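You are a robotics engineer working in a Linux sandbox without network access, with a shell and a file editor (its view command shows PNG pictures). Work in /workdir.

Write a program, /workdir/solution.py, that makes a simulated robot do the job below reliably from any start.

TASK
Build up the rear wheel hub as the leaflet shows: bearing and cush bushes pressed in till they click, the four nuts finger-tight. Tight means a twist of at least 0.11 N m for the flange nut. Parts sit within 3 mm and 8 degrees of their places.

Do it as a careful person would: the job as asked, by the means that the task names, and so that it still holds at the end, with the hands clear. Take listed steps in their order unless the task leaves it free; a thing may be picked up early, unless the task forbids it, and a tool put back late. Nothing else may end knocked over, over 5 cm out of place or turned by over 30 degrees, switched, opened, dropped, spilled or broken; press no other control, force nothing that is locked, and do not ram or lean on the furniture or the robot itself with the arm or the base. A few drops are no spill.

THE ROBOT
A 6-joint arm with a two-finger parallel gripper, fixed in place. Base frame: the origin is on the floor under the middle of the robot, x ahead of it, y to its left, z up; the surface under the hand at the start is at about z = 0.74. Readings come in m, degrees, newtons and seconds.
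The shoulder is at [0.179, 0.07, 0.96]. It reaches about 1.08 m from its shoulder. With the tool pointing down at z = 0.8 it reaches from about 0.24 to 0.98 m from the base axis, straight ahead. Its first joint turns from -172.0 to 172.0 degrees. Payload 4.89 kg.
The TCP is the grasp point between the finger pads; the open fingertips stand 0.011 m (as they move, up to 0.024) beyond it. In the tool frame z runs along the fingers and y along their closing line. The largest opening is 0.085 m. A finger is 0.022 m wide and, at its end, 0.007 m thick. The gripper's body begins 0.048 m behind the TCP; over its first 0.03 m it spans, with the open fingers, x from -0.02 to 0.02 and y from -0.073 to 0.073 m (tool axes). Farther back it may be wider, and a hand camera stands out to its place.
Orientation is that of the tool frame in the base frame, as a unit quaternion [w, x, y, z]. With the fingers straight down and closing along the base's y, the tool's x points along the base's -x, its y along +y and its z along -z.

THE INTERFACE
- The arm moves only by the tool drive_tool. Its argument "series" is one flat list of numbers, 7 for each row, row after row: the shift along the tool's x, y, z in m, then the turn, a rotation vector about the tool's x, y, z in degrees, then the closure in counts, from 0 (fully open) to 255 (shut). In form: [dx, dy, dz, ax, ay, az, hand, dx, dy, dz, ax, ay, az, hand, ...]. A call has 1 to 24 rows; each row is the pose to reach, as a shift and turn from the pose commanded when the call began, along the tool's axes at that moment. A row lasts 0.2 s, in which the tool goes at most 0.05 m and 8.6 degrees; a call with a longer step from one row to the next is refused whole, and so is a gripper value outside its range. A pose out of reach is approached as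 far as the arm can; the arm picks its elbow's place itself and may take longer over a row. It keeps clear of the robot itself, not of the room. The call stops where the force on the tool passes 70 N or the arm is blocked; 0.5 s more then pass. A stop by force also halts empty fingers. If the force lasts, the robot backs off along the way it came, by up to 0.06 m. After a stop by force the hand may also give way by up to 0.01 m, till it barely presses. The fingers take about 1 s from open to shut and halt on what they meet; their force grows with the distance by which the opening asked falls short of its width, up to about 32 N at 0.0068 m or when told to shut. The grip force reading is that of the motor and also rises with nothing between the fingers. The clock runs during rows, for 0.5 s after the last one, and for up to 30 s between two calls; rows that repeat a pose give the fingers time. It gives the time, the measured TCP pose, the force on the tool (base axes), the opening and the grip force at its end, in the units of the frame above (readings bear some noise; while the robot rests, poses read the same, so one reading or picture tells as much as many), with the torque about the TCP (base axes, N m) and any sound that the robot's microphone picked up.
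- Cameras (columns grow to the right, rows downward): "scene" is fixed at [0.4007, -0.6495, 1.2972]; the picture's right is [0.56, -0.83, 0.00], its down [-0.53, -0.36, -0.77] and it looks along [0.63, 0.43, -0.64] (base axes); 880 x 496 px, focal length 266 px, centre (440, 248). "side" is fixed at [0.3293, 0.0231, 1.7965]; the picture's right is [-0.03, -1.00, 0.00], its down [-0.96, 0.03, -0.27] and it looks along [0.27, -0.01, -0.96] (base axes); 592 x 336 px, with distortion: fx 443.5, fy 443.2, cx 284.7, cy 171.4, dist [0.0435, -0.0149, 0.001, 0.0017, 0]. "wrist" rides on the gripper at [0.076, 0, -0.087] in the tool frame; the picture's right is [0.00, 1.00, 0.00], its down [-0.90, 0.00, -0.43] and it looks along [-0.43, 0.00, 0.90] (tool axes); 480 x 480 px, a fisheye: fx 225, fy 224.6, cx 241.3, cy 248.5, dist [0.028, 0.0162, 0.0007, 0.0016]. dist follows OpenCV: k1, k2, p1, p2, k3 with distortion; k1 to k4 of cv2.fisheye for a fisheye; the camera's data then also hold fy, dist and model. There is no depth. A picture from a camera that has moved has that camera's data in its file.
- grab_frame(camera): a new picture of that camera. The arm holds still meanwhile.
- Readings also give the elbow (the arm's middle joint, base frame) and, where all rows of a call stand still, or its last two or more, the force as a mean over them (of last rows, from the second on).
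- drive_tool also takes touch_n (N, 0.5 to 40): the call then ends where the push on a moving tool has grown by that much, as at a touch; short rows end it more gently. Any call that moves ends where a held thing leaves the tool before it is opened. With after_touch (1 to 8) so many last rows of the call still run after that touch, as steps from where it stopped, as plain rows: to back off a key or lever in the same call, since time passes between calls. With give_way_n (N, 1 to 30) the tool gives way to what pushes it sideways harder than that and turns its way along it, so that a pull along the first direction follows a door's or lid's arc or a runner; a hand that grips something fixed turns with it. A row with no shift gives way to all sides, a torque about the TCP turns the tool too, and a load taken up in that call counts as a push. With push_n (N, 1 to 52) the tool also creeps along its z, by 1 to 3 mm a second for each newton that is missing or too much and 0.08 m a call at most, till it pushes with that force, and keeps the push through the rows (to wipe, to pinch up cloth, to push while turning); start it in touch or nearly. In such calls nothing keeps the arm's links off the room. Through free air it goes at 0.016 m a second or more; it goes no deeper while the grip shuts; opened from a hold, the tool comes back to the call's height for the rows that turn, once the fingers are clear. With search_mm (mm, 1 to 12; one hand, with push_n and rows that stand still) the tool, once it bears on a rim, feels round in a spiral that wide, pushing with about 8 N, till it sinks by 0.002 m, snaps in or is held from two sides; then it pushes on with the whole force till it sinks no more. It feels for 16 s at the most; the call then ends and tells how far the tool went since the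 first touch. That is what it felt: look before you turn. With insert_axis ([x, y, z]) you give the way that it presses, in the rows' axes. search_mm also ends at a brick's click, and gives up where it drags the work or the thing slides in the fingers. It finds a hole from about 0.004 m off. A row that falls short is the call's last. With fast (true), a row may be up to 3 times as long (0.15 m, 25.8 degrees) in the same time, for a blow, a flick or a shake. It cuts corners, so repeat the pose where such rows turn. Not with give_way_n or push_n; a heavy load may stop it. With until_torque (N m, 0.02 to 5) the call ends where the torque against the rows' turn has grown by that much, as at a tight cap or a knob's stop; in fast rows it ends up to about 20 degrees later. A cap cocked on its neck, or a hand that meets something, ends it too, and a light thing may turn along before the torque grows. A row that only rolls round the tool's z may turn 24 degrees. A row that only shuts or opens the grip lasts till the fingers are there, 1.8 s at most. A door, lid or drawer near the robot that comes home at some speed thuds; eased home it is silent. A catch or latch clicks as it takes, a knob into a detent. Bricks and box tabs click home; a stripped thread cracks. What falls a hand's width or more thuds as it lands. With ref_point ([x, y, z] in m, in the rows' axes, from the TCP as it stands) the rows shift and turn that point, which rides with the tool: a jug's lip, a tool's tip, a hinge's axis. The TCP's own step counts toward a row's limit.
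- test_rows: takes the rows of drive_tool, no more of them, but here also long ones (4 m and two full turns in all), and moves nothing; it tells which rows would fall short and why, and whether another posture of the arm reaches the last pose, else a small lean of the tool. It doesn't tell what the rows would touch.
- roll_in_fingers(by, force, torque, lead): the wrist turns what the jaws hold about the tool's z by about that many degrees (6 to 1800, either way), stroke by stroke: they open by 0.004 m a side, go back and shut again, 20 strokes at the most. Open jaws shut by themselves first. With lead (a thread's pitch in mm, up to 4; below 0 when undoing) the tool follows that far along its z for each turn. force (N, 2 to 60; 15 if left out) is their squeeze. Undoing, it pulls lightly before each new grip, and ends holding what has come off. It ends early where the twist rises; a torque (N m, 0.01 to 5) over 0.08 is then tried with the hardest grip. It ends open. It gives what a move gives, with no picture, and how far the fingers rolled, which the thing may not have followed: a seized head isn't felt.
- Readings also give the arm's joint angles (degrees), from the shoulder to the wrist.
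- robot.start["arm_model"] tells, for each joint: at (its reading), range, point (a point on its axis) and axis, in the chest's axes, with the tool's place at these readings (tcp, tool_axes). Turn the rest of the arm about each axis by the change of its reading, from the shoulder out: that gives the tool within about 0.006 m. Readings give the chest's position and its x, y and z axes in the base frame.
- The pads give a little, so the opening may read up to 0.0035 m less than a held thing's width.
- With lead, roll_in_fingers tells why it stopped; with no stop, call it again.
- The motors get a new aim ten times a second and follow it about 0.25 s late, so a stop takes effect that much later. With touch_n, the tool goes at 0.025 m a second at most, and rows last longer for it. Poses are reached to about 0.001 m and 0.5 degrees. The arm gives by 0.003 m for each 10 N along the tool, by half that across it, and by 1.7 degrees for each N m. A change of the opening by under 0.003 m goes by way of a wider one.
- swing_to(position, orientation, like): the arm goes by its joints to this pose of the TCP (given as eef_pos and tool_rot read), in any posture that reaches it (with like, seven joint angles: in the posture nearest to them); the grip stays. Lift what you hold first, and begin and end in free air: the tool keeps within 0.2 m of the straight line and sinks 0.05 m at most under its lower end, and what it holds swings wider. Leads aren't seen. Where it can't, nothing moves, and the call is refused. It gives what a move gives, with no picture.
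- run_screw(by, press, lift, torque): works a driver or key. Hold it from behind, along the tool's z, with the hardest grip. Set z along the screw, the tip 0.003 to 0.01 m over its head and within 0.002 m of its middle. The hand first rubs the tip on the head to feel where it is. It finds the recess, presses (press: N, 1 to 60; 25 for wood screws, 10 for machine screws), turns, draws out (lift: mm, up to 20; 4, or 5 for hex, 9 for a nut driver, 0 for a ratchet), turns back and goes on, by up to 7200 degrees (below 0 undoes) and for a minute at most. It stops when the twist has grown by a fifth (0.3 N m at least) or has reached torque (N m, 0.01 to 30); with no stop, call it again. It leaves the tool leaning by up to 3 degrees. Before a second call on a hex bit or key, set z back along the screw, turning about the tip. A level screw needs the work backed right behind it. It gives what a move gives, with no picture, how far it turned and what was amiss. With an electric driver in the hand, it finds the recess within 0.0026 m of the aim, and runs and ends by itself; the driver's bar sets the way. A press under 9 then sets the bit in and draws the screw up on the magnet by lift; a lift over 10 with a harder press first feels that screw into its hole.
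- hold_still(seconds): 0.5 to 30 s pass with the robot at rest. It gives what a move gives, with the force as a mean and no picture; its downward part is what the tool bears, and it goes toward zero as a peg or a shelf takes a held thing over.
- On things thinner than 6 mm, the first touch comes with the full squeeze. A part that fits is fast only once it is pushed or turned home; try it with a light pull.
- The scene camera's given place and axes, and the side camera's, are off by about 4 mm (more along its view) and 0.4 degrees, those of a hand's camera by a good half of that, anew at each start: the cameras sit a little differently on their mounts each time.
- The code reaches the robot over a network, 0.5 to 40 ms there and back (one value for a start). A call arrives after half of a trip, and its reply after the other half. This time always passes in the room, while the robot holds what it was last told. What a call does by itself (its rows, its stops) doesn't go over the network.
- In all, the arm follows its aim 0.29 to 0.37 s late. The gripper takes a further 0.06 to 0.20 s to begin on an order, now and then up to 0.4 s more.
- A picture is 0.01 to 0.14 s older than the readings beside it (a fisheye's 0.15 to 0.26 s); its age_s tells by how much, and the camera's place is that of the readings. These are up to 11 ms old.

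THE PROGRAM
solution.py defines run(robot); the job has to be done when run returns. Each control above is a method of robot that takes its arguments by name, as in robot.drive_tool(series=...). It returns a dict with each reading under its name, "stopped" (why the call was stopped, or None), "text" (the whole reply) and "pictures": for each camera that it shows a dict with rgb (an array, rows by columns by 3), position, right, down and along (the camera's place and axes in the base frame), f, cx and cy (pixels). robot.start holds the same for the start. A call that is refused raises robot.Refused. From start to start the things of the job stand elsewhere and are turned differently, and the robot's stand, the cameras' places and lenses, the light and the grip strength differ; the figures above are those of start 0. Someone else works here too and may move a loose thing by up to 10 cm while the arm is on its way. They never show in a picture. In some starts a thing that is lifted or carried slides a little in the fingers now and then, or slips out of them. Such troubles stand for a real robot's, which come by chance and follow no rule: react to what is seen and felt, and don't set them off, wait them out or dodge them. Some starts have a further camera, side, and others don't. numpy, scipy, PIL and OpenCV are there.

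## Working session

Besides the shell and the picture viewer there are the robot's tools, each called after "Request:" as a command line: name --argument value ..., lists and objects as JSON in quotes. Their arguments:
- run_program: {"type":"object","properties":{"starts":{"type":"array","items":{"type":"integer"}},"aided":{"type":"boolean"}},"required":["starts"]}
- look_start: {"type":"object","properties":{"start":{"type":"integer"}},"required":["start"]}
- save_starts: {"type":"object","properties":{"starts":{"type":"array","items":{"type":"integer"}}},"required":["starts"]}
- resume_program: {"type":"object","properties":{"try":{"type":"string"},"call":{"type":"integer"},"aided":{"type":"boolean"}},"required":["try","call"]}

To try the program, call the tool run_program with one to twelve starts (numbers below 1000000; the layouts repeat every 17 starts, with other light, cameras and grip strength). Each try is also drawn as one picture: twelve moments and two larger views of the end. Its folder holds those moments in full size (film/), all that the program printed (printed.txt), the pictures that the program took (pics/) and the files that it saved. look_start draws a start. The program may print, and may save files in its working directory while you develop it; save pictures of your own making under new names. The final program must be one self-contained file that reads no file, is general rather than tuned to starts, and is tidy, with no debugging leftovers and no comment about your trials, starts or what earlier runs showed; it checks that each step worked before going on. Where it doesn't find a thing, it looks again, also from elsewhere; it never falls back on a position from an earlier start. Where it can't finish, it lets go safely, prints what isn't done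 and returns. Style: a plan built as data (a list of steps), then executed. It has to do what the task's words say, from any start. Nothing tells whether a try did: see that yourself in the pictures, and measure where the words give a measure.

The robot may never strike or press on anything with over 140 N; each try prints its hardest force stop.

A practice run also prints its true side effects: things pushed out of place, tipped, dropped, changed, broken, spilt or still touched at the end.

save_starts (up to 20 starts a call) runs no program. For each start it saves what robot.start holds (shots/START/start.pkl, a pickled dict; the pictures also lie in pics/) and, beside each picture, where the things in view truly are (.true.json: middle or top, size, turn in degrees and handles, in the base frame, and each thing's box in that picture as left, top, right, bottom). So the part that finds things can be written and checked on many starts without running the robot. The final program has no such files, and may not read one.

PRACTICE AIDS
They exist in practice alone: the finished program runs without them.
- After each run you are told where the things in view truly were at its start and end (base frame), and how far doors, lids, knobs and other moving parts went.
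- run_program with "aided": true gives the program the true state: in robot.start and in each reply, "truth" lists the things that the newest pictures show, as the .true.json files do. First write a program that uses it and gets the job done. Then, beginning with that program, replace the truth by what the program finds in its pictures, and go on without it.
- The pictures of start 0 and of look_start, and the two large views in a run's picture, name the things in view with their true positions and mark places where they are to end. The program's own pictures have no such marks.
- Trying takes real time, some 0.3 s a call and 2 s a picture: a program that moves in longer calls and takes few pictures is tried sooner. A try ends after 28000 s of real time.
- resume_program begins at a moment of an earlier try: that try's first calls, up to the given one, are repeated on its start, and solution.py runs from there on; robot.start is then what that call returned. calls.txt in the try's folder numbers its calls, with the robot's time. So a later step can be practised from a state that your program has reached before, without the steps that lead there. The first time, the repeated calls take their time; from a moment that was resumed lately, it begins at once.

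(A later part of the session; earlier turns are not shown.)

```bash
cd /workdir && cat src/a_head.py src/d_arm.py src/e_hub.py
```

```text
"""Builds up the rear wheel hub as its leaflet shows. Lengths are in m, angles in degrees.

The wrist camera finds the hub and maps the bench round it. Then the steps of PLAN are carried out in turn: a part is
inspected from close by, taken, lowered in by touch, and checked by the height of its top, its click or its twist.
After a trouble the hand is freed, the bench is mapped anew, and the step is tried again.
"""
import math
from contextlib import contextmanager, suppress
from dataclasses import dataclass, replace
from functools import cached_property, lru_cache, partial
from typing import Callable

import cv2
import numpy as np
from scipy import ndimage
from scipy.optimize import least_squares
from scipy.spatial.transform import Rotation

UP = np.array([0.0, 0.0, 1.0])


def heading(degrees):
    """The level unit vector that points this way."""
    return np.array([math.cos(math.radians(degrees)), math.sin(math.radians(degrees)), 0.0])


def bearing_of(vector):
    return math.degrees(math.atan2(vector[1], vector[0]))


def wrap(angle, period=360.0):
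    return (angle + period / 2) % period - period / 2


def at_height(point, z):
    return np.array([point[0], point[1], z])


def apart(a, b):
    """The level distance between two points."""
    return math.hypot(a[0] - b[0], a[1] - b[1])


def ring(count, start=0.0):
    """Level unit vectors, evenly spread round a circle."""
    turn = np.radians(start) + np.arange(count) * 2 * np.pi / count
    return np.stack([np.cos(turn), np.sin(turn), 0 * turn], -1)



# ---------------------------------------------------------------- moving

BODY_RADIUS, ARM_LENGTH, WRIST_LENGTH, WRIST_AHEAD, WRIST_ASIDE, WRIST_RANGE = 0.155, 0.812, 0.242, 0.1, 0.133, 171
HOUSING = 0.05 * np.concatenate([ring(8), 0.7 * (ring(8) - UP), [-UP]])


class Trouble(Exception):
    """Something has not gone as it should, and is worth another try."""


class Cramped(Trouble):
    """The arm has fallen short of a pose, to keep clear of the robot itself."""


class Stuck(Exception):
    """The job cannot go on."""


class Arm:
    """The robot's controls in terms of poses; clicks counts the catches heard to take, less those heard to let go."""

    def __init__(self, robot):
        self.robot, self.reading = robot, robot.start
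        self.closure, self.mount = 0.0, np.zeros(6)
        self.clicks, self.popped = 0, False
        self.shoulder = np.add(self.reading["chest position"], self.reading["arm_model"]["point"][0])

    def call(self, control, **arguments):
        try:
            self.reading = getattr(self.robot, control)(**arguments)
        except self.robot.Refused as refusal:
            raise Trouble(f"{control} was refused: {refusal}") from refusal
        heard = self.reading.get("heard") or ""
        self.clicks += heard.count("snap") - heard.count("pop")
        self.popped |= "pop" in heard
        return self.reading["stopped"]

    @property
    def place(self):
        return np.array(self.reading["eef_pos"], float)

    @property
    def axes(self):
        return Rotation.from_quat(np.roll(self.reading["tool_rot"], -1)).as_matrix()

    @property
    def opening(self):
        return self.reading["opening"]

    @property
    def wrist(self):
        return self.reading["joint angles"][-1]

    @property
    def twist(self):
        """The torque against turning a nut down."""
        return self.reading["torque"][2]

    @property
    def pose(self):
        """The pose as measured, with the yaw counted as the wrist is wound."""
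        wound = self.reading["joint angles"][0] - self.wrist
        yaw, tilt, cant = Rotation.from_matrix(self.axes * [-1, 1, -1]).as_euler("ZYX", degrees=True)
        return Pose(self.place, wound + wrap(yaw - wound), -tilt, cant)

    def step_to(self, pose):
        turn = Rotation.from_matrix(self.axes.T @ pose.axes).as_rotvec(degrees=True)
        return *((pose.place - self.place) @ self.axes), *turn

    def drive(self, steps, **options):
        """Runs these steps, each a shift and a turn in the tool's axes; tells why they were stopped, if they were."""
        return self.call("drive_tool", series=[float(number) for step in steps for number in (*step, self.closure)], **options)

    def posture(self, pose):
        """The wrist's three corners at this pose, from the hand to the forearm, and how far the hand is rolled."""
        wrist, (across, _, along) = pose.backed_off(WRIST_LENGTH).place, pose.axes.T
        plane = bearing_of(wrist - self.shoulder) - math.degrees(math.asin(min(1, WRIST_ASIDE / apart(wrist, self.shoulder))))
        left = heading(plane + 90)
        ahead = np.cross(along, left) / math.sqrt(1 - (along @ left) ** 2)
        roll = math.degrees(math.atan2(across @ np.cross(along, ahead), -across @ ahead))
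        corners = wrist - np.cumsum([0 * UP, WRIST_AHEAD * ahead, WRIST_ASIDE * left], 0)
        return corners, pose.yaw - plane + wrap(roll - pose.yaw + plane)

    def reaches(self, pose):
        (*_, forearm), roll = self.posture(pose)
        clear_of_body = apart(forearm, self.shoulder) > BODY_RADIUS + 0.9 * max(0, self.shoulder[2] + 0.01 - forearm[2])
        return clear_of_body and math.dist(forearm, self.shoulder) <= ARM_LENGTH and abs(roll) <= WRIST_RANGE

    def within_reach(self, pose):
        """The pose, drawn in toward the shoulder as far as needed."""
        stretch = self.posture(pose)[0][2] - self.shoulder
        return pose.shifted(-1.15 * max(0, np.linalg.norm(stretch) - ARM_LENGTH) * heading(bearing_of(stretch)))

    def cloud(self, pose, opening):
        """Points on the hand, the wrist and the forearm at this pose; all but the fingers are set low, as a margin."""
        hand, (first, second, third) = hand_cloud(opening), self.posture(pose)[0]
        spine = np.concatenate([np.linspace(1.15 * first - 0.15 * second, second, 4), np.linspace(second, 1.1 * third - 0.1 * second, 5),
                                np.linspace(third, 0.7 * third + 0.3 * self.shoulder, 6)])
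        return np.concatenate([pose.to_room(hand) - 0.006 * (hand[:, 2:] < -0.03) * UP, (spine[:, None] + HOUSING).reshape(-1, 3)])

    def move(self, *goals, step=0.047):
        """Goes through free air on straight lines, as far as they are within reach, and comes to rest."""
        poses = [self.pose]
        for start, goal in zip((self.pose, *goals), goals):
            for pose in start.way_to(goal, step, 7.8):
                poses += poses[-1].way_to(self.within_reach(pose), step + 0.001, 8.1)
        poses = poses[1:] + poses[-1:]
        for first in range(0, len(poses), 22):
            rows = poses[first:first + 22]
            if self.drive(map(self.step_to, rows)):
                raise Trouble(f"a move was cut short: {self.reading['stopped']}")
            if math.dist(self.place, rows[-1].place) > 0.02:
                LOG("PRINT cramped", None, self.reading["joint angles"], self.place, self.pose.angles)
                raise Cramped("the arm fell short")

    def settle(self, goal):
        """Goes to a pose by the joints, which is more exact than rows are, but not straight."""
        self.call("swing_to", position=goal.place.tolist(), like=self.reading["joint angles"],
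                  orientation=np.roll(Rotation.from_matrix(goal.axes).as_quat(), 1).tolist())

    def feel(self, shift, force, step=0.001):
        """Makes this shift slowly till the push has grown by this force; tells whether it has."""
        count = min(24, math.ceil(np.linalg.norm(shift) / step))
        return bool(self.drive([(*(shift @ self.axes) * (row + 1) / count, 0, 0, 0) for row in range(count)], touch_n=force))

    def set_opening(self, opening):
        """Sets the opening that the next move takes up."""
        self.closure = float(np.clip(255 * (1 - opening / 0.085), 0, 255))

    def grip(self, opening):
        self.set_opening(opening)
        self.drive([np.zeros(6)])

    def look(self):
        return View(self.robot.grab_frame(camera="wrist")["pictures"]["wrist"], self.pose, self.opening, self.mount)

    def look_from(self, *poses):
        self.move(*poses)
        return self.look()


# ---------------------------------------------------------------- the hub


@dataclass
class Hub:
    """The middle of the hub's top face, and the heading from the bench's front to its back, in line with two pockets."""
    top: np.ndarray
    turn: float

    def __post_init__(self):
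        self.columns = [(self.spot(0, 0, 0.06), 0.069), (self.top, 0.056)]

    @property
    def table(self):
        return self.top[2] - HUB_HEIGHT

    def spot(self, back, left, height):
        """A point given from the hub's foot."""
        return self.top + back * heading(self.turn) + left * heading(self.turn + 90) + (height - HUB_HEIGHT) * UP

    def offsets(self, point):
        """How far a point lies behind the hub, and to its left."""
        return (point - self.top) @ heading(self.turn), (point - self.top) @ heading(self.turn + 90)

    def solids(self):
        """Clouds of points round its plate, and round its body as built so far."""
        plate = [self.spot(back, left, height) for back in np.linspace(-PLATE_HALF, PLATE_HALF, 9)
                 for left in np.linspace(-PLATE_HALF, PLATE_HALF, 9) for height in (0, PLATE_HEIGHT)]
        return plate, np.concatenate([circle(top, radius) for top, radius in self.columns + [(self.spot(0, 0, 0), 0.069)]])

    def in_sight(self, view, points):
        """Whether its broad columns leave these points in view."""
        free = np.ones(points.shape[:-1], bool)
        for top, radius in self.columns:
            if radius > 0.05:
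                share = (top[2] - points[..., 2:]) / (view.place[2] - points[..., 2:])
                free &= (share[..., 0] < 0) | (np.linalg.norm(points + share * (view.place - points) - top, axis=-1) > radius)
        return free

    def resting_levels(self, points, reach):
        """The lowest and the highest level at which something of this reach can rest over each of these points."""
        away = np.linalg.norm((points - self.top)[..., :2], axis=-1)
        lowest = self.table + PLATE_HEIGHT * (np.abs(self.offsets(points)).max(0) < PLATE_HALF - 0.003)
        highest = np.full(away.shape, self.table + PLATE_HEIGHT)
        for top, radius in self.columns:
            beyond = np.linalg.norm((points - top)[..., :2], axis=-1) - radius
            np.maximum(lowest, top[2] - np.where(away < 0.05, 0.025, 0.006), out=lowest, where=beyond < -0.002)
            np.maximum(highest, top[2], out=highest, where=beyond < reach)
        return lowest - 0.003, highest + 0.003


def find_hub(arm):
    """Sweeps the room till the hub's holes show, and returns their rough place."""
    level = NOMINAL_TABLE + HUB_HEIGHT
    arm.set_opening(0.085)
    with suppress(Trouble):
        arm.move(Pose(at_height(arm.place, NOMINAL_TABLE + 0.36), arm.pose.yaw))
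    for radius, bearings in ((0.55, (-65, -30, 5, 40)), (0.62, (-82, -48, -12, 22, 58))):
        bearings = sorted(bearings, reverse=bearing_of(arm.place) > np.mean(bearings))
        poses = [Pose(at_height(radius * heading(way), NOMINAL_TABLE + 0.36), way, 20) for way in bearings]
        with suppress(Trouble):
            arm.settle(poses[0])
        views = [arm.look_from(pose) for pose in poses]
        top, _, likeness = match_holes(views, brightness, Grid((0.45, 0), 0.85, 0.003), level, HUB_HOLES, 0.053, range(0, 90, 15))
        if likeness < 0.6:
            continue
        facing = bearing_of(top)
        view = arm.look_from(Pose(top + 0.2 * UP, facing), Pose(top + 0.11 * UP, facing))
        top, turn, likeness = match_holes([view], brightness, Grid(top, 0.085, 0.001), level, HUB_HOLES, 0.053, range(0, 90, 3))
        if likeness > 0.5:
            return Hub(top, facing + wrap(turn - facing, 90))
        arm.move(Pose(top + 0.27 * UP, facing))
    raise Trouble("the hub is nowhere to be seen")


def measure_hub(arm, hub):
    """Touches the hub and views it all round, which gives both its place and the error of the camera's mount."""
    arm.set_opening(0)
    beside_pockets = hub.top + POCKET_RING * heading(hub.turn + 135)
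    arm.move(Pose(beside_pockets + 0.05 * UP, hub.turn + 45))
    if not arm.feel(-0.045 * UP, 2):
        raise Trouble("the hub's top is not where it was seen")
    level = arm.place[2] - fingertip(0)
    arm.set_opening(0.085)
    hub = Hub(at_height(hub.top, level), hub.turn)
    views = [arm.look_from(Pose(hub.spot(back, left, HUB_HEIGHT + height), hub.turn + yaw)) for back, left, height, yaw in (
        (0, 0, 0.075, 45), (0, 0, 0.075, 120), (0, 0, 0.15, 90), (0, 0.08, 0.12, 0), (0, -0.08, 0.12, 0),
        (0, 0, 0.075, -40), (0, 0, 0.075, -120), (0, -0.06, 0.15, -90), (0, 0, 0.12, -20))]

    def holes(view, values):
        view.correct(values[3:])
        return [view.project(circle(at_height(values, level) + centre, radius)) for centre, radius in mark_centres(HUB_HOLES, values[2])]

    fit = fit_outlines(views, holes, [*hub.top[:2], hub.turn, *np.zeros(6)], [0.002, 0.002, 2, *[0.002] * 3, *[0.005] * 3], (7, 3, 1.5))
    if fit.support < 0.5:
        raise Trouble("the hub's holes do not show clearly")
    arm.mount = fit.values[3:]
    return Hub(at_height(fit.values, level), fit.values[2])
```

```bash
cd /workdir && cat src/g_job.py
```

```text
# ---------------------------------------------------------------- fetching parts

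TRAVEL_HEIGHT, AISLE, OWN_REACH, FINGER_PLAY, DRAG_LENGTH = 0.19, 0.1, 0.45, 0.014, 0.07
SURVEY_POSES = ((0.06, 0, 0, 10), (0.06, 0.3, 0, 10), (-0.11, 0.3, 0, 5), (-0.11, 0, 0, 5), (-0.11, -0.3, 0, 5), (0.06, -0.3, 0, 10),
                (0.1, -0.08, -90, 0))  # behind the hub, to its left, yaw, tilt
LOOKOUTS = ((0.09, 0.06, -65, 0), (-0.03, 0.05, -20, 0), (-0.03, -0.05, 20, 0), (0.09, -0.06, 65, 0))
GRASPS = (((0,), (0,)), ((0,), (0.006, -0.006)), ((8, -8, 15, -15, 22, -22), (0,)), ((30, -30, 38, -38, 45, -45), (0,)),
          ((-50, -55, -60), (0,)))  # tilts, and offsets along the tool's x, from the best to the worst


@dataclass
class Held:
    """A part in the fingers: its middle in the tool frame, its turn less the tool's yaw, and the tilt that holds it upright."""
    kind: Kind
    width: float
    middle: np.ndarray
    turn: float
    tilt: float

    def pose_for(self, foot, yaw, tilt=0):
        pose = Pose(foot + self.kind.height / 2 * UP, yaw, tilt)
        return pose.shifted(-pose.axes @ self.middle)

    def part_at(self, pose):
        """The part as it is with the hand upright at this pose."""
        return Part(self.kind, pose.to_room(self.middle) - self.kind.height / 2 * UP, pose.yaw + self.turn)


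def upright_tilt(part, grasp):
    """The tilt at which the hand holds a part upright once it has taken it; only a nut's two ends differ."""
    either_end = part.lean == LYING and part.kind is not NUT
    foot_ahead = grasp.tilt >= 0 if either_end else abs(wrap(grasp.yaw - part.turn)) < 90
    return wrap(grasp.tilt - (part.lean if foot_ahead else -part.lean))


def grasps(part, table, tilts, offsets=(0,)):
    """Poses with these tilts and offsets at which the fingers close on a part; on a lying one they reach past its axis."""
    kind, lying = part.kind, part.lean in (ON_EDGE, LYING)
    line = part.to_room((kind.height - kind.depth) * UP) if lying else part.spot + (kind.height - kind.depth) * UP
    line[2] = max(line[2], table + 0.001 + 0.008 * lying)
    if lying or kind.square:
        yaws = part.turn + np.arange(-540, 541, 180 if lying else 90)
    else:
        yaws = bearing_of(line) + np.arange(-180, 181, 8)

    def grasp(yaw, tilt, offset):
        pose, corner = Pose(line - math.copysign(kind.nearer, tilt) * heading(yaw), yaw, tilt), 0.011 * math.sin(math.radians(tilt))
        ahead, deeper = (offset, max(0, 0.006 - abs(corner))) if lying else (offset - corner, 0)
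        return pose.shifted(pose.axes @ [ahead, kind.aside, deeper - fingertip(kind.width)])

    return [grasp(yaw, tilt, offset) for yaw in yaws for tilt in tilts for offset in offsets]


def righting_grasps(part, table):
    """Grasps from which a fallen part can be turned up by a quarter."""
    return [pose for pose in grasps(part, table, (42, -48)) if abs(upright_tilt(part, pose)) < part.lean] if part.lean else []


def tipping_poses(part, grasp):
    """The poses that roll the upturned carrier over its far stud and its rim, till it leans past the vertical."""
    way = math.copysign(1, grasp.tilt)
    pivot = part.spot + 0.047 * way * heading(grasp.yaw)

    def rolled(angle):
        cos, sin, _ = heading(angle)
        rise = max(0, *[(radius - 0.047) * sin - height * cos for radius, height in part.kind.body])
        pose = Pose(pivot + (rise - 0.001 * sin) * UP, grasp.yaw, grasp.tilt - way * angle)
        return pose.shifted(pose.axes @ grasp.axes.T @ (grasp.place - pivot))

    return [rolled(angle) for angle in np.linspace(5, 105, 21)]


def cheapest(options, cost):
    """The option that costs least, or None if none is possible."""
    least, best = min(((cost(option), option) for option in options), key=lambda pair: pair[0], default=(math.inf, None))
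    return best if least < math.inf else None


class Workplace:
    """The arm at the bench: it knows the hub, what lies about, what it holds and which tries have failed where."""

    def __init__(self, robot):
        self.arm = Arm(robot)
        self.hub = self.bench = self.held = None
        self.surveys, self.catches, self.failures, self.slides = 0, 0, [], 0
        self.in_doubt = True   # whether the map needs making anew
        self.astray = None     # the kind of a part that has been taken up and neither fitted nor put down
        self.earlier = None    # views of the hub from before the present step

    def begin_step(self):
        self.astray, self.earlier, self.failures, self.slides = None, None, [], 0

    def route(self, goal):
        """The corners of a way to a pose that keeps in front of the leaflets."""
        def in_aisle(pose):
            return pose.shifted(-max(0, self.hub.offsets(pose.place)[0] - AISLE) * heading(self.hub.turn))

        return self.arm.pose, in_aisle(self.arm.pose), in_aisle(goal), goal

    def travel(self, goal):
        """Goes to a pose over everything on the bench; where a leaning hand cramps the arm, it goes on upright."""
        level = self.hub.table + TRAVEL_HEIGHT
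        try:
            self.arm.move(*[pose.at_least(level) for pose in self.route(goal)], goal)
        except Cramped:
            *corners, end = [pose.at_least(level) for pose in self.route(goal)]
            self.arm.move(*[Pose(pose.place, pose.yaw) for pose in corners], corners[-1], end, goal)

    def carry(self, goal):
        """Takes what is held to a pose; held upright and clear of the other kits, it is kept low, so that it cannot fall far."""
        arm, held, corners = self.arm, self.held, self.route(goal)
        if held.tilt or any(math.hypot(pose.tilt, pose.cant) > 3 or abs(self.hub.offsets(pose.place)[1]) > OWN_REACH for pose in corners):
            return self.travel(goal)
        space, foot = Space(self.bench, None), np.concatenate([circle(0 * UP, share * held.kind.radius) for share in (0.3, 0.65, 1)])
        poses = [corners[0]] + [pose for start, end in zip(corners, corners[1:]) for pose in start.way_to(end, 0.04, 7.5)]
        levels = [pose.place[2] + space.rise_needed(held.part_at(pose).spot + foot, arm.cloud(pose, held.width)) for pose in poses]
        levels = np.minimum(ndimage.maximum_filter1d(levels, 3), self.hub.table + TRAVEL_HEIGHT)
        arm.move(*[replace(pose, place=at_height(pose.place, level)) for pose, level in zip(poses, levels)], goal)

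    def views_from(self, poses, height, aside=0.0):
        self.arm.set_opening(0.085)
        views = []
        for back, left, yaw, tilt in poses:
            self.travel(Pose(self.hub.spot(back, left + aside, height), self.hub.turn + yaw, tilt))
            views.append(self.arm.look())
            LOG("view", self, height)
        return views

    def look_round_hub(self):
        return self.views_from(LOOKOUTS, 0.2)

    def survey(self):
        """Maps the bench if the map is in doubt, from other places each time."""
        if self.in_doubt:
            self.bench = Bench(self.hub, self.views_from(SURVEY_POSES, 0.28, (0, 0.06, -0.06)[self.surveys % 3]), self.bench)
            self.surveys, self.in_doubt = self.surveys + 1, False
            LOG("survey", self)

    def failed_yaws(self, part):
        return [yaw for spot, yaw in self.failures if apart(spot, part.spot) < 0.015]

    def note_failure(self, part):
        self.failures.append((part.spot, self.arm.pose.yaw))

    @contextmanager
    def working_at(self, part):
        """Notes what fails here, so that the next try comes from another side."""
        try:
            yield
        except Trouble:
            self.note_failure(part)
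            raise

    def choose(self, kind):
        """The likeliest part of this kind; the farther along the bench a thing lies, the likelier it is of another kit."""
        def doubt(part):
            if part.kind.same_as(kind):
                mistaken = -0.5 * part.known
            elif kind.square or part.kind.square or (part.kind.colour == "brass") != (kind.colour == "brass"):
                return math.inf
            else:
                mistaken = 0.3 * part.known + 0.45 * (part.kind.colour != kind.colour) + {TUBE: 0.4, BUSH: 0.12}.get(kind, 0)
            aside = abs(self.hub.offsets(part.spot)[1])
            return aside + 0.5 * (aside > 0.42) + mistaken + 0.1 * len(self.failed_yaws(part))

        self.survey()
        part = cheapest(self.bench.parts, doubt)
        if part is None:
            raise Trouble(f"no {kind.name} is to be seen")
        return part

    def hover_over(self, pose, kind):
        return self.arm.within_reach(pose.backed_off(0.05 + 0.75 * min(kind.radius, 0.054)))

    def approach_cost(self, space, part, opening, pose):
        """How awkward it is to look at a part and then to bring the hand to this pose at it."""
        failed = sum(max(0, 1 - abs(pose.yaw - yaw) / 50) for yaw in self.failed_yaws(part))
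        if failed > 1.7 or not self.arm.reaches(pose):
            return math.inf
        hover = self.hover_over(pose, part.kind)
        return (space.crowding([self.arm.cloud(each, opening) for each in (pose, pose.backed_off(0.025), hover)])
                + space.poor_sight(part, hover) + 3 * failed
                + math.hypot(pose.tilt, pose.cant) / 15 + abs(pose.yaw - self.hub.turn) / 600
                + min(abs(pose.yaw - self.arm.pose.yaw), 20) / 100)

    def plan_grasp(self, part, righting=False):
        """The most upright grasp at which the hand is clear of everything else, or None; with righting, a righting one first."""
        choices = [righting_grasps(part, self.hub.table)] * righting + [grasps(part, self.hub.table, *choice) for choice in GRASPS]
        cost = partial(self.approach_cost, Space(self.bench, part), part, part.kind.width + FINGER_PLAY)
        return next(filter(None, (cheapest(poses, cost) for poses in choices)), None)

    def plan_tipping(self, part):
        """A grasp from which the upturned carrier can be tipped over onto the open table, or None."""
        space, opening = Space(self.bench, part), part.kind.width + FINGER_PLAY

        def cost(grasp):
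            poses = tipping_poses(part, grasp)[::5]
            landing = part.spot + math.copysign(0.125, grasp.tilt) * heading(grasp.yaw)
            room = space.room[space.grid.cells(landing)]
            if room < part.spread + 0.008 or not all(map(self.arm.reaches, poses)):
                return math.inf
            crowding = space.crowding([self.arm.cloud(pose, opening) for pose in (*poses, poses[-1].backed_off(0.035))])
            return self.approach_cost(space, part, opening, grasp) + crowding - 30 * min(room, 0.1)

        return cheapest(grasps(part, self.hub.table, (45, -60)), cost)

    def plan_drag(self, part):
        """Where the shut fingers, leaning any way, can bear on a part's top, and the shift that takes it into the open."""
        space = Space(self.bench, part)
        top, facing = part.spot + part.height * UP, bearing_of(part.spot)

        def bearing_on_top(yaw, way, lean):
            pose = Pose.leaning(top, facing + yaw, facing + way, lean)
            points = pose.to_room(hand_cloud(0))
            return pose.shifted(top - points[points[:, 2] < points[:, 2].min() + 0.0005].mean(0))

        def shift_cost(shift):
            way = np.linspace(0, 1, 8)[:, None] * shift
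            poses, room = [pose.shifted(by) for by in way], space.room[space.grid.cells(part.spot + way)]
            if room.min() < min(part.spread + 0.003, room[0]) or not all(map(self.arm.reaches, poses)):
                return math.inf
            crowding = space.crowding([self.arm.cloud(each, 0) for each in poses])
            return 0.01 * crowding + 0.4 * shift @ heading(facing) - min(room[-1], max(0.06, 3 * part.spread))

        pose = cheapest([bearing_on_top(yaw, way, lean) for yaw in range(-135, 136, 15) for way in range(-30, 31, 10)
                         for lean in (15, 22, 30, 38, 44, 50, 55)], partial(self.approach_cost, space, part, 0))
        shift = cheapest(DRAG_LENGTH * ring(24), shift_cost) if pose else None
        if shift is None:
            raise Trouble(f"the hand cannot get at the {part.kind.name}")
        return pose, shift

    def plan_side_view(self, part, grasp, opening):
        """A pose from over which a part shows from another side than from over this grasp, or None."""
        space = Space(self.bench, part)

        def cost(pose):
            hover = self.hover_over(pose, part.kind)
            if not self.arm.reaches(hover):
                return math.inf
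            return (space.crowding([self.arm.cloud(hover, opening)]) + space.poor_sight(part, hover)
                    + abs(abs(pose.yaw - grasp.yaw) - 80) / 100 + 10 * pose.place[2] + abs(pose.yaw - self.hub.turn) / 600)

        return cheapest([Pose(part.middle + rise * UP, grasp.yaw + side * turn)
                         for rise in (0, 0.03) for side in (1, -1) for turn in (50, 65, 80, 95, 110)], cost)

    def plan_rescue(self, stray):
        """Any grasp that will lift a fallen part, with the opening for it, or None; a flat part is taken along its axis."""
        kind, space = stray.kind, Space(self.bench, stray)
        yaws = bearing_of(stray.spot) + np.arange(-180, 181, 15)
        if kind.square:
            choices = [[(Pose.leaning(stray.to_room((kind.height - depth) * UP), yaw, stray.turn, stray.lean), 0) for yaw in yaws]
                       for depth in (kind.depth, 0.003, -0.002)]
        else:
            choices = [[(Pose(stray.middle + rise * UP, yaw, tilt), offset) for yaw in yaws for tilt in tilts for offset in offsets
                        for rise in np.arange(-0.002, stray.height / 2 - 0.002, max(0.003, stray.height / 8))] for tilts, offsets in GRASPS]

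        def opening(pose):
            width = max(2 * kind.radius, np.ptp(stray.to_room(kind.hull) @ pose.axes[:, 1]))
            return round(kind.width + 0.012 if kind.square else width + 0.006 + 0.3 * kind.radius, 3)

        def cost(pose):
            return self.approach_cost(space, stray, opening(pose), pose) + 60 * opening(pose) + 250 * (not kind.square) * pose.place[2]

        for choice in choices:
            grasp = cheapest([pose.shifted(pose.axes @ [offset, kind.aside, -fingertip(kind.width)]) for pose, offset in choice], cost)
            if grasp:
                return grasp, opening(grasp)
        return None

    def plan_access(self, part, righting=False):
        """The best way to get at a part: the hand's pose and opening, and the deed that follows."""
        if righting and part.kind is UPTURNED_CARRIER:
            grasp, deed = self.plan_tipping(part), self.tip_over
        else:
            grasp, deed = part.lean in (UPRIGHT, ON_EDGE, LYING, UPSIDE_DOWN) and self.plan_grasp(part, righting), self.take
        if grasp:
            return grasp, part.kind.width + FINGER_PLAY, partial(deed, part, grasp)
        rescue = self.plan_rescue(part) if part.lean else None
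        if rescue:
            return *rescue, partial(self.rescue, part, *rescue)
        pose, shift = self.plan_drag(part)
        return pose, 0, partial(self.drag, part, pose, shift)

    def hover(self, pose, kind, opening):
        self.arm.set_opening(opening)
        goal, now = self.hover_over(pose, kind), self.arm.pose
        if np.linalg.norm(goal.place - now.place) > 0.03 or np.linalg.norm(goal.angles - now.angles) > 15:
            self.travel(goal)

    def inspect(self, part):
        """Looks at a part from close by, a small one from two sides, and corrects the map."""
        pose, opening, _ = self.plan_access(part)
        views = []
        for each in filter(None, (not part.kind.square and self.plan_side_view(part, pose, opening), pose)):
            self.hover(each, part.kind, opening)
            views.append(self.arm.look())
            LOG("view", self, 0)
            for solid in self.hub.solids():
                views[-1].disregard(solid, 3)
        found, support = examine(views, part, self.hub.table)
        LOG("inspect", self, part, found, support, len(views))
        if support < (0.5 if part.kind.square else 0.6):
            raise Trouble(f"the {part.kind.name} is not where it was seen")
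        part.kind, part.spot, part.turn, part.lean, part.known = found.kind, found.spot, found.turn, found.lean, True

    def drag(self, part, pose, shift):
        """Slides a part that cannot be got at where it is, bearing harder on a large one."""
        arm = self.arm
        self.hover(pose, part.kind, 0)
        arm.move(pose.shifted(0.006 * UP))
        arm.settle(pose.shifted(0.006 * UP))
        if arm.feel(-0.019 * UP, 4):
            LOG("drag", self, pose, shift, arm.place - pose.place)
            arm.drive([(*(shift * row / 12 - 0.003 * part.kind.square * UP) @ arm.axes, 0, 0, 0) for row in range(1, 13)])
            LOG("dragged", self, arm.reading["contact_force"])
            part.spot = part.spot + shift
        arm.move(arm.pose.shifted(0.02 * UP))

    def hold(self, part, width, tilt):
        """Counts a part as being in the fingers."""
        arm = self.arm
        middle = (part.middle - arm.place) @ arm.axes * [1, 0, 1] - [0, part.kind.aside, 0]
        self.held, self.astray = Held(part.kind, width, middle, part.turn - arm.pose.yaw, tilt), part.kind
        self.bench.parts.remove(part)

    def close_on(self, part, grasp):
        arm, kind = self.arm, part.kind
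        self.hover(grasp, kind, kind.width + FINGER_PLAY)
        approach = grasp.backed_off(kind.depth + 0.008)
        arm.move(approach)
        arm.settle(approach)
        if arm.feel(grasp.place - approach.place, 4, 0.003) and np.linalg.norm(arm.place - grasp.place) > 0.002:
            raise Trouble(f"the fingers met something at the {kind.name}")
        arm.grip(0)
        by_flange = kind is NUT and part.lean == UPRIGHT and arm.opening > 0.0167
        if by_flange or not -0.0035 < arm.opening - kind.width < 0.004:
            raise Trouble(f"the fingers missed the {kind.name}")

    def take(self, part, grasp):
        self.close_on(part, grasp)
        self.hold(part, part.kind.width, upright_tilt(part, grasp))
        LOG("took", self, grasp)
        self.arm.move(self.arm.pose.shifted(0.03 * UP))
        self.check_hold()

    def tip_over(self, part, grasp):
        self.close_on(part, grasp)
        self.arm.move(*tipping_poses(part, grasp))
        LOG("tipped", self, grasp, self.arm.reading["contact_force"], self.arm.opening)
        self.let_go()
        self.in_doubt = True

    def rescue(self, stray, grasp, opening):
        """Takes a part from wherever it has fallen, and sets it on the open table."""
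        arm, kind = self.arm, stray.kind
        self.hover(grasp, kind, opening)
        arm.move(grasp.backed_off(0.025))
        arm.settle(grasp.backed_off(0.025))
        if arm.feel((0.031 + 0.004 * kind.square) * grasp.axes[:, 2], 3, 0.0015):
            arm.move(arm.pose.backed_off(fingertip(kind.width) - fingertip(opening) + 0.0005))
        LOG("rescue", self, grasp, opening)
        arm.grip(0)
        least = 0.9 * kind.width if kind.square else 0.007
        if arm.opening < least or arm.feel(-0.03 * grasp.axes[:, 2], 20, 0.002) or arm.opening < least:
            raise Trouble(f"the fallen {kind.name} could not be lifted")
        self.hold(stray, least + 0.003, 0 if kind.square else grasp.tilt)
        self.put_down()
        self.in_doubt = True

    def on_map(self, part):
        """Whether a part that has fallen is on the map, standing or lying on the table, and can be fetched as any other."""
        kind = part.kind
        plain = part.lean < 12 if kind.square else part.spot[2] < self.hub.table + 0.012
        alike = [other for other in self.bench.parts if other.kind.same_as(kind) or not (kind.square or other.kind.square)]
        return plain and len(self.failed_yaws(part)) < 3 and any(apart(other.spot, part.spot) < 0.018 for other in alike)

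    def check_hold(self):
        held = self.held
        if self.arm.opening < held.width - 0.005:
            self.held = None
            raise Trouble(f"the {held.kind.name} has slipped out of the fingers")

    def check_slide(self):
        """A part that has slid is taken anew; if that keeps happening, it is left to the touch to judge."""
        self.check_hold()
        held = self.held
        slide = offset_in_fingers(self.arm.look(), held.part_at(self.arm.pose))
        LOG("slide", self, slide)
        if abs(slide) > 0.0016 and self.slides < 2:
            self.slides += 1
            raise Trouble(f"the {held.kind.name} has slid in the fingers")

    def let_go(self):
        """Opens the fingers a little and draws them back."""
        self.held = None
        self.arm.grip(self.arm.opening + 0.012)
        self.arm.move(self.arm.pose.backed_off(0.035))

    def plan_put_down(self):
        """A pose that brings what is held over a free place, as nearly upright as the hand can tilt, and how it will stand.

        What will not stand upright yet goes to a new place, turned so that it can be righted there.
        """
        arm, held, kind, space = self.arm, self.held, self.held.kind, Space(self.bench, None)
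        lean = next(lean for lean in (UPRIGHT, LYING, -LYING, UPSIDE_DOWN) if -61 < wrap(held.tilt + lean) < 46)
        tilt, back = wrap(held.tilt + lean), 180 * (lean < 0)

        def option(spot, yaw):
            part = Part(kind, spot, yaw + back + held.turn * kind.square, abs(lean), True)
            return held.pose_for(spot + 0.008 * UP, yaw, tilt), part

        def cost(option):
            pose, part = option
            if not arm.reaches(pose):
                return math.inf
            crowding = space.crowding([arm.cloud(each, held.width + 0.01) for each in (pose, pose.backed_off(0.035))])
            righting = [self.approach_cost(space, part, kind.width + FINGER_PLAY, grasp) for grasp in righting_grasps(part, space.table)]
            awkward = min(righting + [12]) + 4 * (apart(part.spot, arm.place) < 0.04) if lean else 0
            return min(crowding, 20) + awkward + abs(wrap(pose.yaw + back - bearing_of(part.spot))) / 200

        options = []
        for spot in space.free_spots():
            options += filter(None, [cheapest([option(spot, bearing_of(spot) + yaw) for yaw in range(-165, 166, 15)], cost)])
            if options and cost(options[-1]) < 6:
                break
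        if not options:
            raise Trouble(f"there is no place to put the {kind.name} down")
        return cheapest(options, cost)

    def put_down(self):
        pose, part = self.plan_put_down()
        self.carry(pose.shifted(0.012 * UP))
        self.check_hold()
        self.arm.feel(-0.046 * UP, 2)
        self.check_hold()
        self.let_go()
        self.bench.parts.append(part)
        self.astray = None

    def get_at(self, part, *kinds):
        """Inspects a part and, if it is of one of these kinds and where the map has it, takes or shifts it."""
        self.earlier = self.earlier or self.look_round_hub()
        expected = part.spot
        with self.working_at(part):
            self.inspect(part)
            if not any(map(part.kind.same_as, kinds)):
                self.note_failure(part)
            elif apart(part.spot, expected) < 0.012:
                *_, deed = self.plan_access(part, righting=True)
                deed()

    def fetch(self, kind):
        """Ends with a part of this kind held upright; one that cannot be had so is first set up at a better place."""
        for _ in range(12):
            self.get_at(self.choose(kind), kind)
            if self.held and not self.held.tilt and abs(self.held.middle[0]) < 0.004:
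                return
            if self.held:
                self.put_down()
        raise Trouble(f"no {kind.name} could be taken")

    def look_for_fallen(self):
        """What has newly come to lie round the hub, and the first of it that cannot be fetched as any other part."""
        views = self.look_round_hub()
        self.survey()
        found = list(newcomers(self.earlier, views, self.astray, self.hub))
        return found, next((part for part in found if not self.on_map(part)), None)

    def bring_back(self, stray):
        """Gets a fallen part onto the open table."""
        self.bench.add_stray(stray)
        with self.working_at(stray):
            *_, deed = self.plan_access(stray)
            deed()
        if self.astray:
            raise Trouble(f"the fallen {stray.kind.name} has only been shifted")

    def recover(self):
        """Frees the hand after a trouble. Unless a part was simply put down again, the map is then in doubt."""
        self.in_doubt = True
        for _ in range(4):
            try:
                if self.held:
                    self.arm.move(self.arm.pose.shifted(0.03 * UP))
                    self.check_hold()
                    self.put_down()
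                    self.in_doubt = False
                    return
            except Trouble as trouble:
                print(f"While freeing the hand: {trouble}")
        if self.held:
            with suppress(Trouble):
                self.arm.feel(-0.3 * UP, 3)
        with suppress(Trouble):
            self.let_go()
```

```bash
cd /workdir && cat src/h_steps.py
```

```text
# ---------------------------------------------------------------- fitting parts

TRIES, RUN_DOWN, FINGER_TIGHT = 14, 2130, 0.19


@dataclass(frozen=True)
class Fitting:
    """A part and its place: so far from the hub's axis, that way from the hub's turn; heights count from the hub's top."""
    name: str
    kind: Kind
    finish: Callable
    mouth: float      # where the part's foot meets what it goes into
    entered: float    # where the foot is safely in
    lowest: float     # how far the hand brings the foot down
    seated: float     # the part's top when it is home
    spread: float = 0.0
    way: float = 0.0

    def point(self, hub, height):
        return hub.top + self.spread * heading(hub.turn + self.way) + height * UP

    def face(self, hub, side=1):
        """Where the part's top can be felt when it is home."""
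        return self.point(hub, self.seated) + side * self.kind.face * heading(hub.turn + 90)

    def carry_out(self, work):
        if not (work.astray and track_down(work, self)):
            work.fetch(self.kind)
            insert(work, self)
        self.finish(work, self)
        work.hub.columns += self.kind.columns(self.point(work.hub, self.seated - self.kind.height), work.hub.turn)


@dataclass(frozen=True)
class Chore:
    """A step that prepares the work or makes sure of it."""
    name: str
    carry_out: Callable


def locate_hub(work):
    work.hub = measure_hub(work.arm, find_hub(work.arm))


def stand_clear(work):
    work.arm.set_opening(0.085)
    work.travel(Pose(work.hub.spot(-0.1, 0, 0.25), work.hub.turn))


def hemmed_in(work, part):
    """Whether the sprocket, once it is on, would keep the hand from taking a nut or the collar upright."""
    if part.kind not in (NUT, COLLAR) or apart(part.spot, work.hub.top) > 0.2 or len(work.failed_yaws(part)) > 2:
        return False
    work.bench.parts.append(Part(SPROCKET, work.hub.top + 0.018 * UP))
    grasp = work.plan_grasp(part)
    work.bench.parts.pop()
    return not grasp or grasp.tilt != 0


def make_room(work):
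    """Moves parts that would be hemmed in to the open table, while the hand can still get at them."""
    stray = work.astray and work.look_for_fallen()[1]
    if stray:
        work.bring_back(stray)
    work.survey()
    for _ in range(8):
        part = next((part for part in work.bench.parts if hemmed_in(work, part)), None)
        if part:
            work.get_at(part, NUT, COLLAR)
        if work.held:
            work.put_down()


def track_down(work, step):
    """Looks for a part that has left the hand. Tells whether it is in its place; from elsewhere it is brought to the table."""
    hub, kind, place = work.hub, step.kind, step.point(work.hub, step.seated)
    left_there = apart(work.arm.place, place) < 0.02
    found, stray = work.look_for_fallen()
    if apart(stray.spot, place) < 0.005 and len(work.failed_yaws(stray)) % 3 == 0 if stray else left_there and not found:
        work.travel(Pose(step.face(hub) + 0.07 * UP, hub.turn))
        if -0.0015 < press(work, step.face(hub), 2) < min(step.entered + kind.height - step.seated, 0.0125):
            work.note_failure(Part(kind, place))
            return True
    if stray:
        work.bring_back(stray)
    return False


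def insert(work, step):
    """Brings the part that is held over its place and lowers it in; if it meets the rim, it is tried a little aside."""
    arm, hub, held = work.arm, work.hub, work.held
    yaw = hub.turn - wrap(held.turn, 90) * held.kind.square
    force, pace = (2, 0.0005) if held.kind is NUT else (5, 0.0015)

    def foot_height():
        return (held.part_at(arm.pose).spot - hub.top)[2]

    work.carry(held.pose_for(step.point(hub, step.mouth + 0.012), yaw))
    for aside in (0, 0.0008, -0.0008):
        work.check_slide()
        LOG("inhand", work, step)
        arm.settle(held.pose_for(step.point(hub, step.mouth + 0.003) + aside * heading(yaw), yaw))
        for share in (1, 1, 1.6):
            arm.feel((step.lowest - foot_height()) * UP, share * force, pace)
            LOG("lowered", work, step, foot_height())
            work.check_hold()
            if foot_height() < step.entered:
                return
        arm.move(held.pose_for(step.point(hub, step.mouth + 0.012), yaw), step=0.005)
    raise Trouble("it does not go in")


def press(work, point, force, yaw=None, rub=0.0):
    """Presses with shut fingers on something whose top should be at this point; returns how much higher it is."""
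    arm = work.arm
    pose = Pose(point + fingertip(0) * UP, arm.pose.yaw if yaw is None else yaw)
    arm.set_opening(0)
    arm.move(Pose(at_height(pose.place, max(arm.place[2], pose.place[2] + 0.02)), pose.yaw))
    arm.grip(0)
    arm.feel(pose.place - arm.place - 0.012 * UP, force, 0.002)
    excess = arm.place[2] - pose.place[2]
    if rub:
        arm.drive([(rub * share, 0, 0, 0, 0, 0) for share in (0.5, 1, 1, 0, -1, -1, 0)])
    arm.move(pose.shifted(0.035 * UP))
    LOG("top", work, force, excess)
    return excess


def press_home(work, step, forces, clicked=lambda: True):
    """Lets the part go and presses it, harder each time, till its top is where it belongs."""
    if work.held:
        work.let_go()
    for force in forces:
        excess = press(work, step.face(work.hub), force)
        if excess < -0.0015:
            raise Trouble("it is not at its place")
        if excess < 0.0012 and clicked():
            return
    raise Trouble("it does not go home")


def drop_in(work, step):
    press_home(work, step, (4, 12, 25))


def lay_on(work, step):
    """For a part with an open middle, which is felt on either side."""
    drop_in(work, step)
    if abs(press(work, step.face(work.hub, -1), 4)) > 0.0015:
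        raise Trouble("it does not lie flat")


def press_in(work, step):
    arm = work.arm
    enough = min(arm.clicks, work.catches) + 1
    press_home(work, step, (12, 25, 38), lambda: arm.clicks >= enough)
    work.catches += 1


def roll(arm, by, pace=23.9, **options):
    """Rolls the hand, by at most the pace in each row; returns how far it got."""
    before, angles = arm.wrist, np.linspace(0, by, int(abs(by) / pace) + 2)[1:]
    arm.drive([(0, 0, 0, 0, 0, angle) for angle in angles], **options)
    return arm.wrist - before


def regrip(arm, top, opening):
    """Lets go of the nut whose top is at this point, rolls back, and takes it by its flats with the hand's axis on its own."""
    to_flats = 30 * (arm.opening > 0.0138)
    arm.grip(0.024)
    roll(arm, -to_flats - 60 * ((arm.wrist - to_flats + 165) // 60))
    aim = goal = Pose(top + (fingertip(NUT.width) - NUT.depth) * UP, arm.pose.yaw)
    for _ in range(3):
        arm.settle(aim)
        LOG("centre", None, np.round(1000 * (arm.place - goal.place), 1))
        if np.abs(goal.place - arm.place)[:2].max() < 0.00055:
            break
        aim = aim.shifted(0.7 * (goal.place - arm.place))
    arm.grip(opening)
    if arm.opening < 0.012:
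        raise Trouble("it has come off its stud")


def run_down(arm, home, left):
    """Spins the nut down by so many degrees, in a light grip that yields; tells whether it ran freely so far."""
    for _ in range(10):
        regrip(arm, home + THREAD_PITCH * (left + 50) / 360 * UP, 0.0115)
        left -= roll(arm, min(left, 160 - arm.wrist), 13.6, give_way_n=1, until_torque=0.3)
        LOG("spun", None, left, arm.reading["contact_force"], arm.reading["torque"], arm.opening)
        if left < 60 or arm.twist > FINGER_TIGHT:
            break
    return left < 60


def tighten(arm, home):
    """Turns the nut on in small steps till the twist is enough; tells whether it is."""
    for count in range(40):
        if not count or arm.wrist > 155:
            regrip(arm, home, 0)
            arm.drive([np.zeros(6)] * 4, give_way_n=1)
        roll(arm, min(np.clip((FINGER_TIGHT + 0.01 - arm.twist) / 0.011, 3, 15), 160 - arm.wrist), until_torque=0.3)
        LOG("twist", None, arm.wrist, arm.reading["contact_force"], arm.twist, arm.opening, "STOP" * (arm.twist >= FINGER_TIGHT))
        if arm.twist >= FINGER_TIGHT:
            return True
    return False


def screw_on(work, step):
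    arm, home = work.arm, step.point(work.hub, step.seated)
    left = RUN_DOWN if work.held else np.clip(360 * press(work, home, 2) / THREAD_PITCH - 120, 1, RUN_DOWN)
    work.held = None
    ran_freely, tight = run_down(arm, home, left), tighten(arm, home)
    arm.grip(0.024)
    arm.move(arm.pose.backed_off(0.035))
    if not tight:
        raise Trouble("it does not get tight")
    if not ran_freely and press(work, home, 2) > 0.001:
        raise Stuck("it has jammed on its stud")


def reseat_bushes(work):
    """Work on the carrier can unlatch a bush: presses over each till all have clicked and none lets go any more."""
    arm, hub = work.arm, work.hub
    for force, rub in ((10, 0), (10, 0), (20, 0), (15, 0.0012), (10, 0), (25, 0.002), (10, 0), (30, 0)):
        if arm.clicks >= work.catches and not arm.popped:
            return
        arm.popped = False
        for way in (180, 270, 0, 90):
            point, yaw = hub.top + 0.033 * heading(hub.turn + way) + 0.016 * UP, hub.turn + 90 * (way % 180 == 0)
            arm.set_opening(0)
            arm.move(Pose(at_height(arm.place, point[2] + 0.06), arm.pose.yaw), Pose(point + 0.06 * UP, yaw))
            press(work, point, force, yaw, rub)
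    if arm.clicks < work.catches:
        print("Not sure: a cush bush was heard to let go, and not to click again.")
        work.catches = arm.clicks


PLAN = [
    Chore("finding the hub", locate_hub),
    Fitting("distance tube", TUBE, drop_in, -0.012, -0.02, -0.029, -0.012),
    Fitting("bearing", BEARING, press_in, 0, -0.0035, -0.005, 0),
    *[Fitting(f"cush bush {count + 1}", BUSH, press_in, 0, -0.006, -0.0105, 0.002, POCKET_RING, 90 * count) for count in range(4)],
    Chore("room for the nuts and the collar", make_room),
    Fitting("sprocket carrier", CARRIER, drop_in, 0.002, -0.009, -0.02, 0.022),
    Fitting("sprocket", SPROCKET, lay_on, 0.0255, 0.024, 0.017, 0.016),
    *[Fitting(f"flange nut {count + 1}", NUT, screw_on, 0.0255, 0.0245, 0.02, 0.028, STUD_RING, way)
      for count, way in enumerate((45, 225, 135, 315))],
    Chore("bushes home under the nuts", reseat_bushes),
    Fitting("axle collar", COLLAR, drop_in, 0.0215, 0.016, 0.011, 0.034),
    Chore("bushes home at the end", reseat_bushes),
]


def persist(work, step):
    """Carries a step out, with fresh tries after troubles and after pictures that make no sense."""
    work.begin_step()
    for _ in range(TRIES):
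        try:
            return step.carry_out(work)
        except (Trouble, ValueError, cv2.error) as trouble:
            print(f"{step.name}: {trouble}")
            LOG("trouble", work)
            work.recover()
    raise Stuck("too many tries have failed")


def run(robot):
    work, left = Workplace(robot), list(PLAN)
    LOG("begin", work)
    try:
        while left:
            persist(work, left[0])
            left.pop(0)
    except Stuck as reason:
        print(f"Stopped at {left[0].name}: {reason}. Not done: {', '.join(step.name for step in left)}.")
    if work.hub:
        with suppress(Stuck):
            persist(work, Chore("standing clear", stand_clear))
    LOG("end", work)
```

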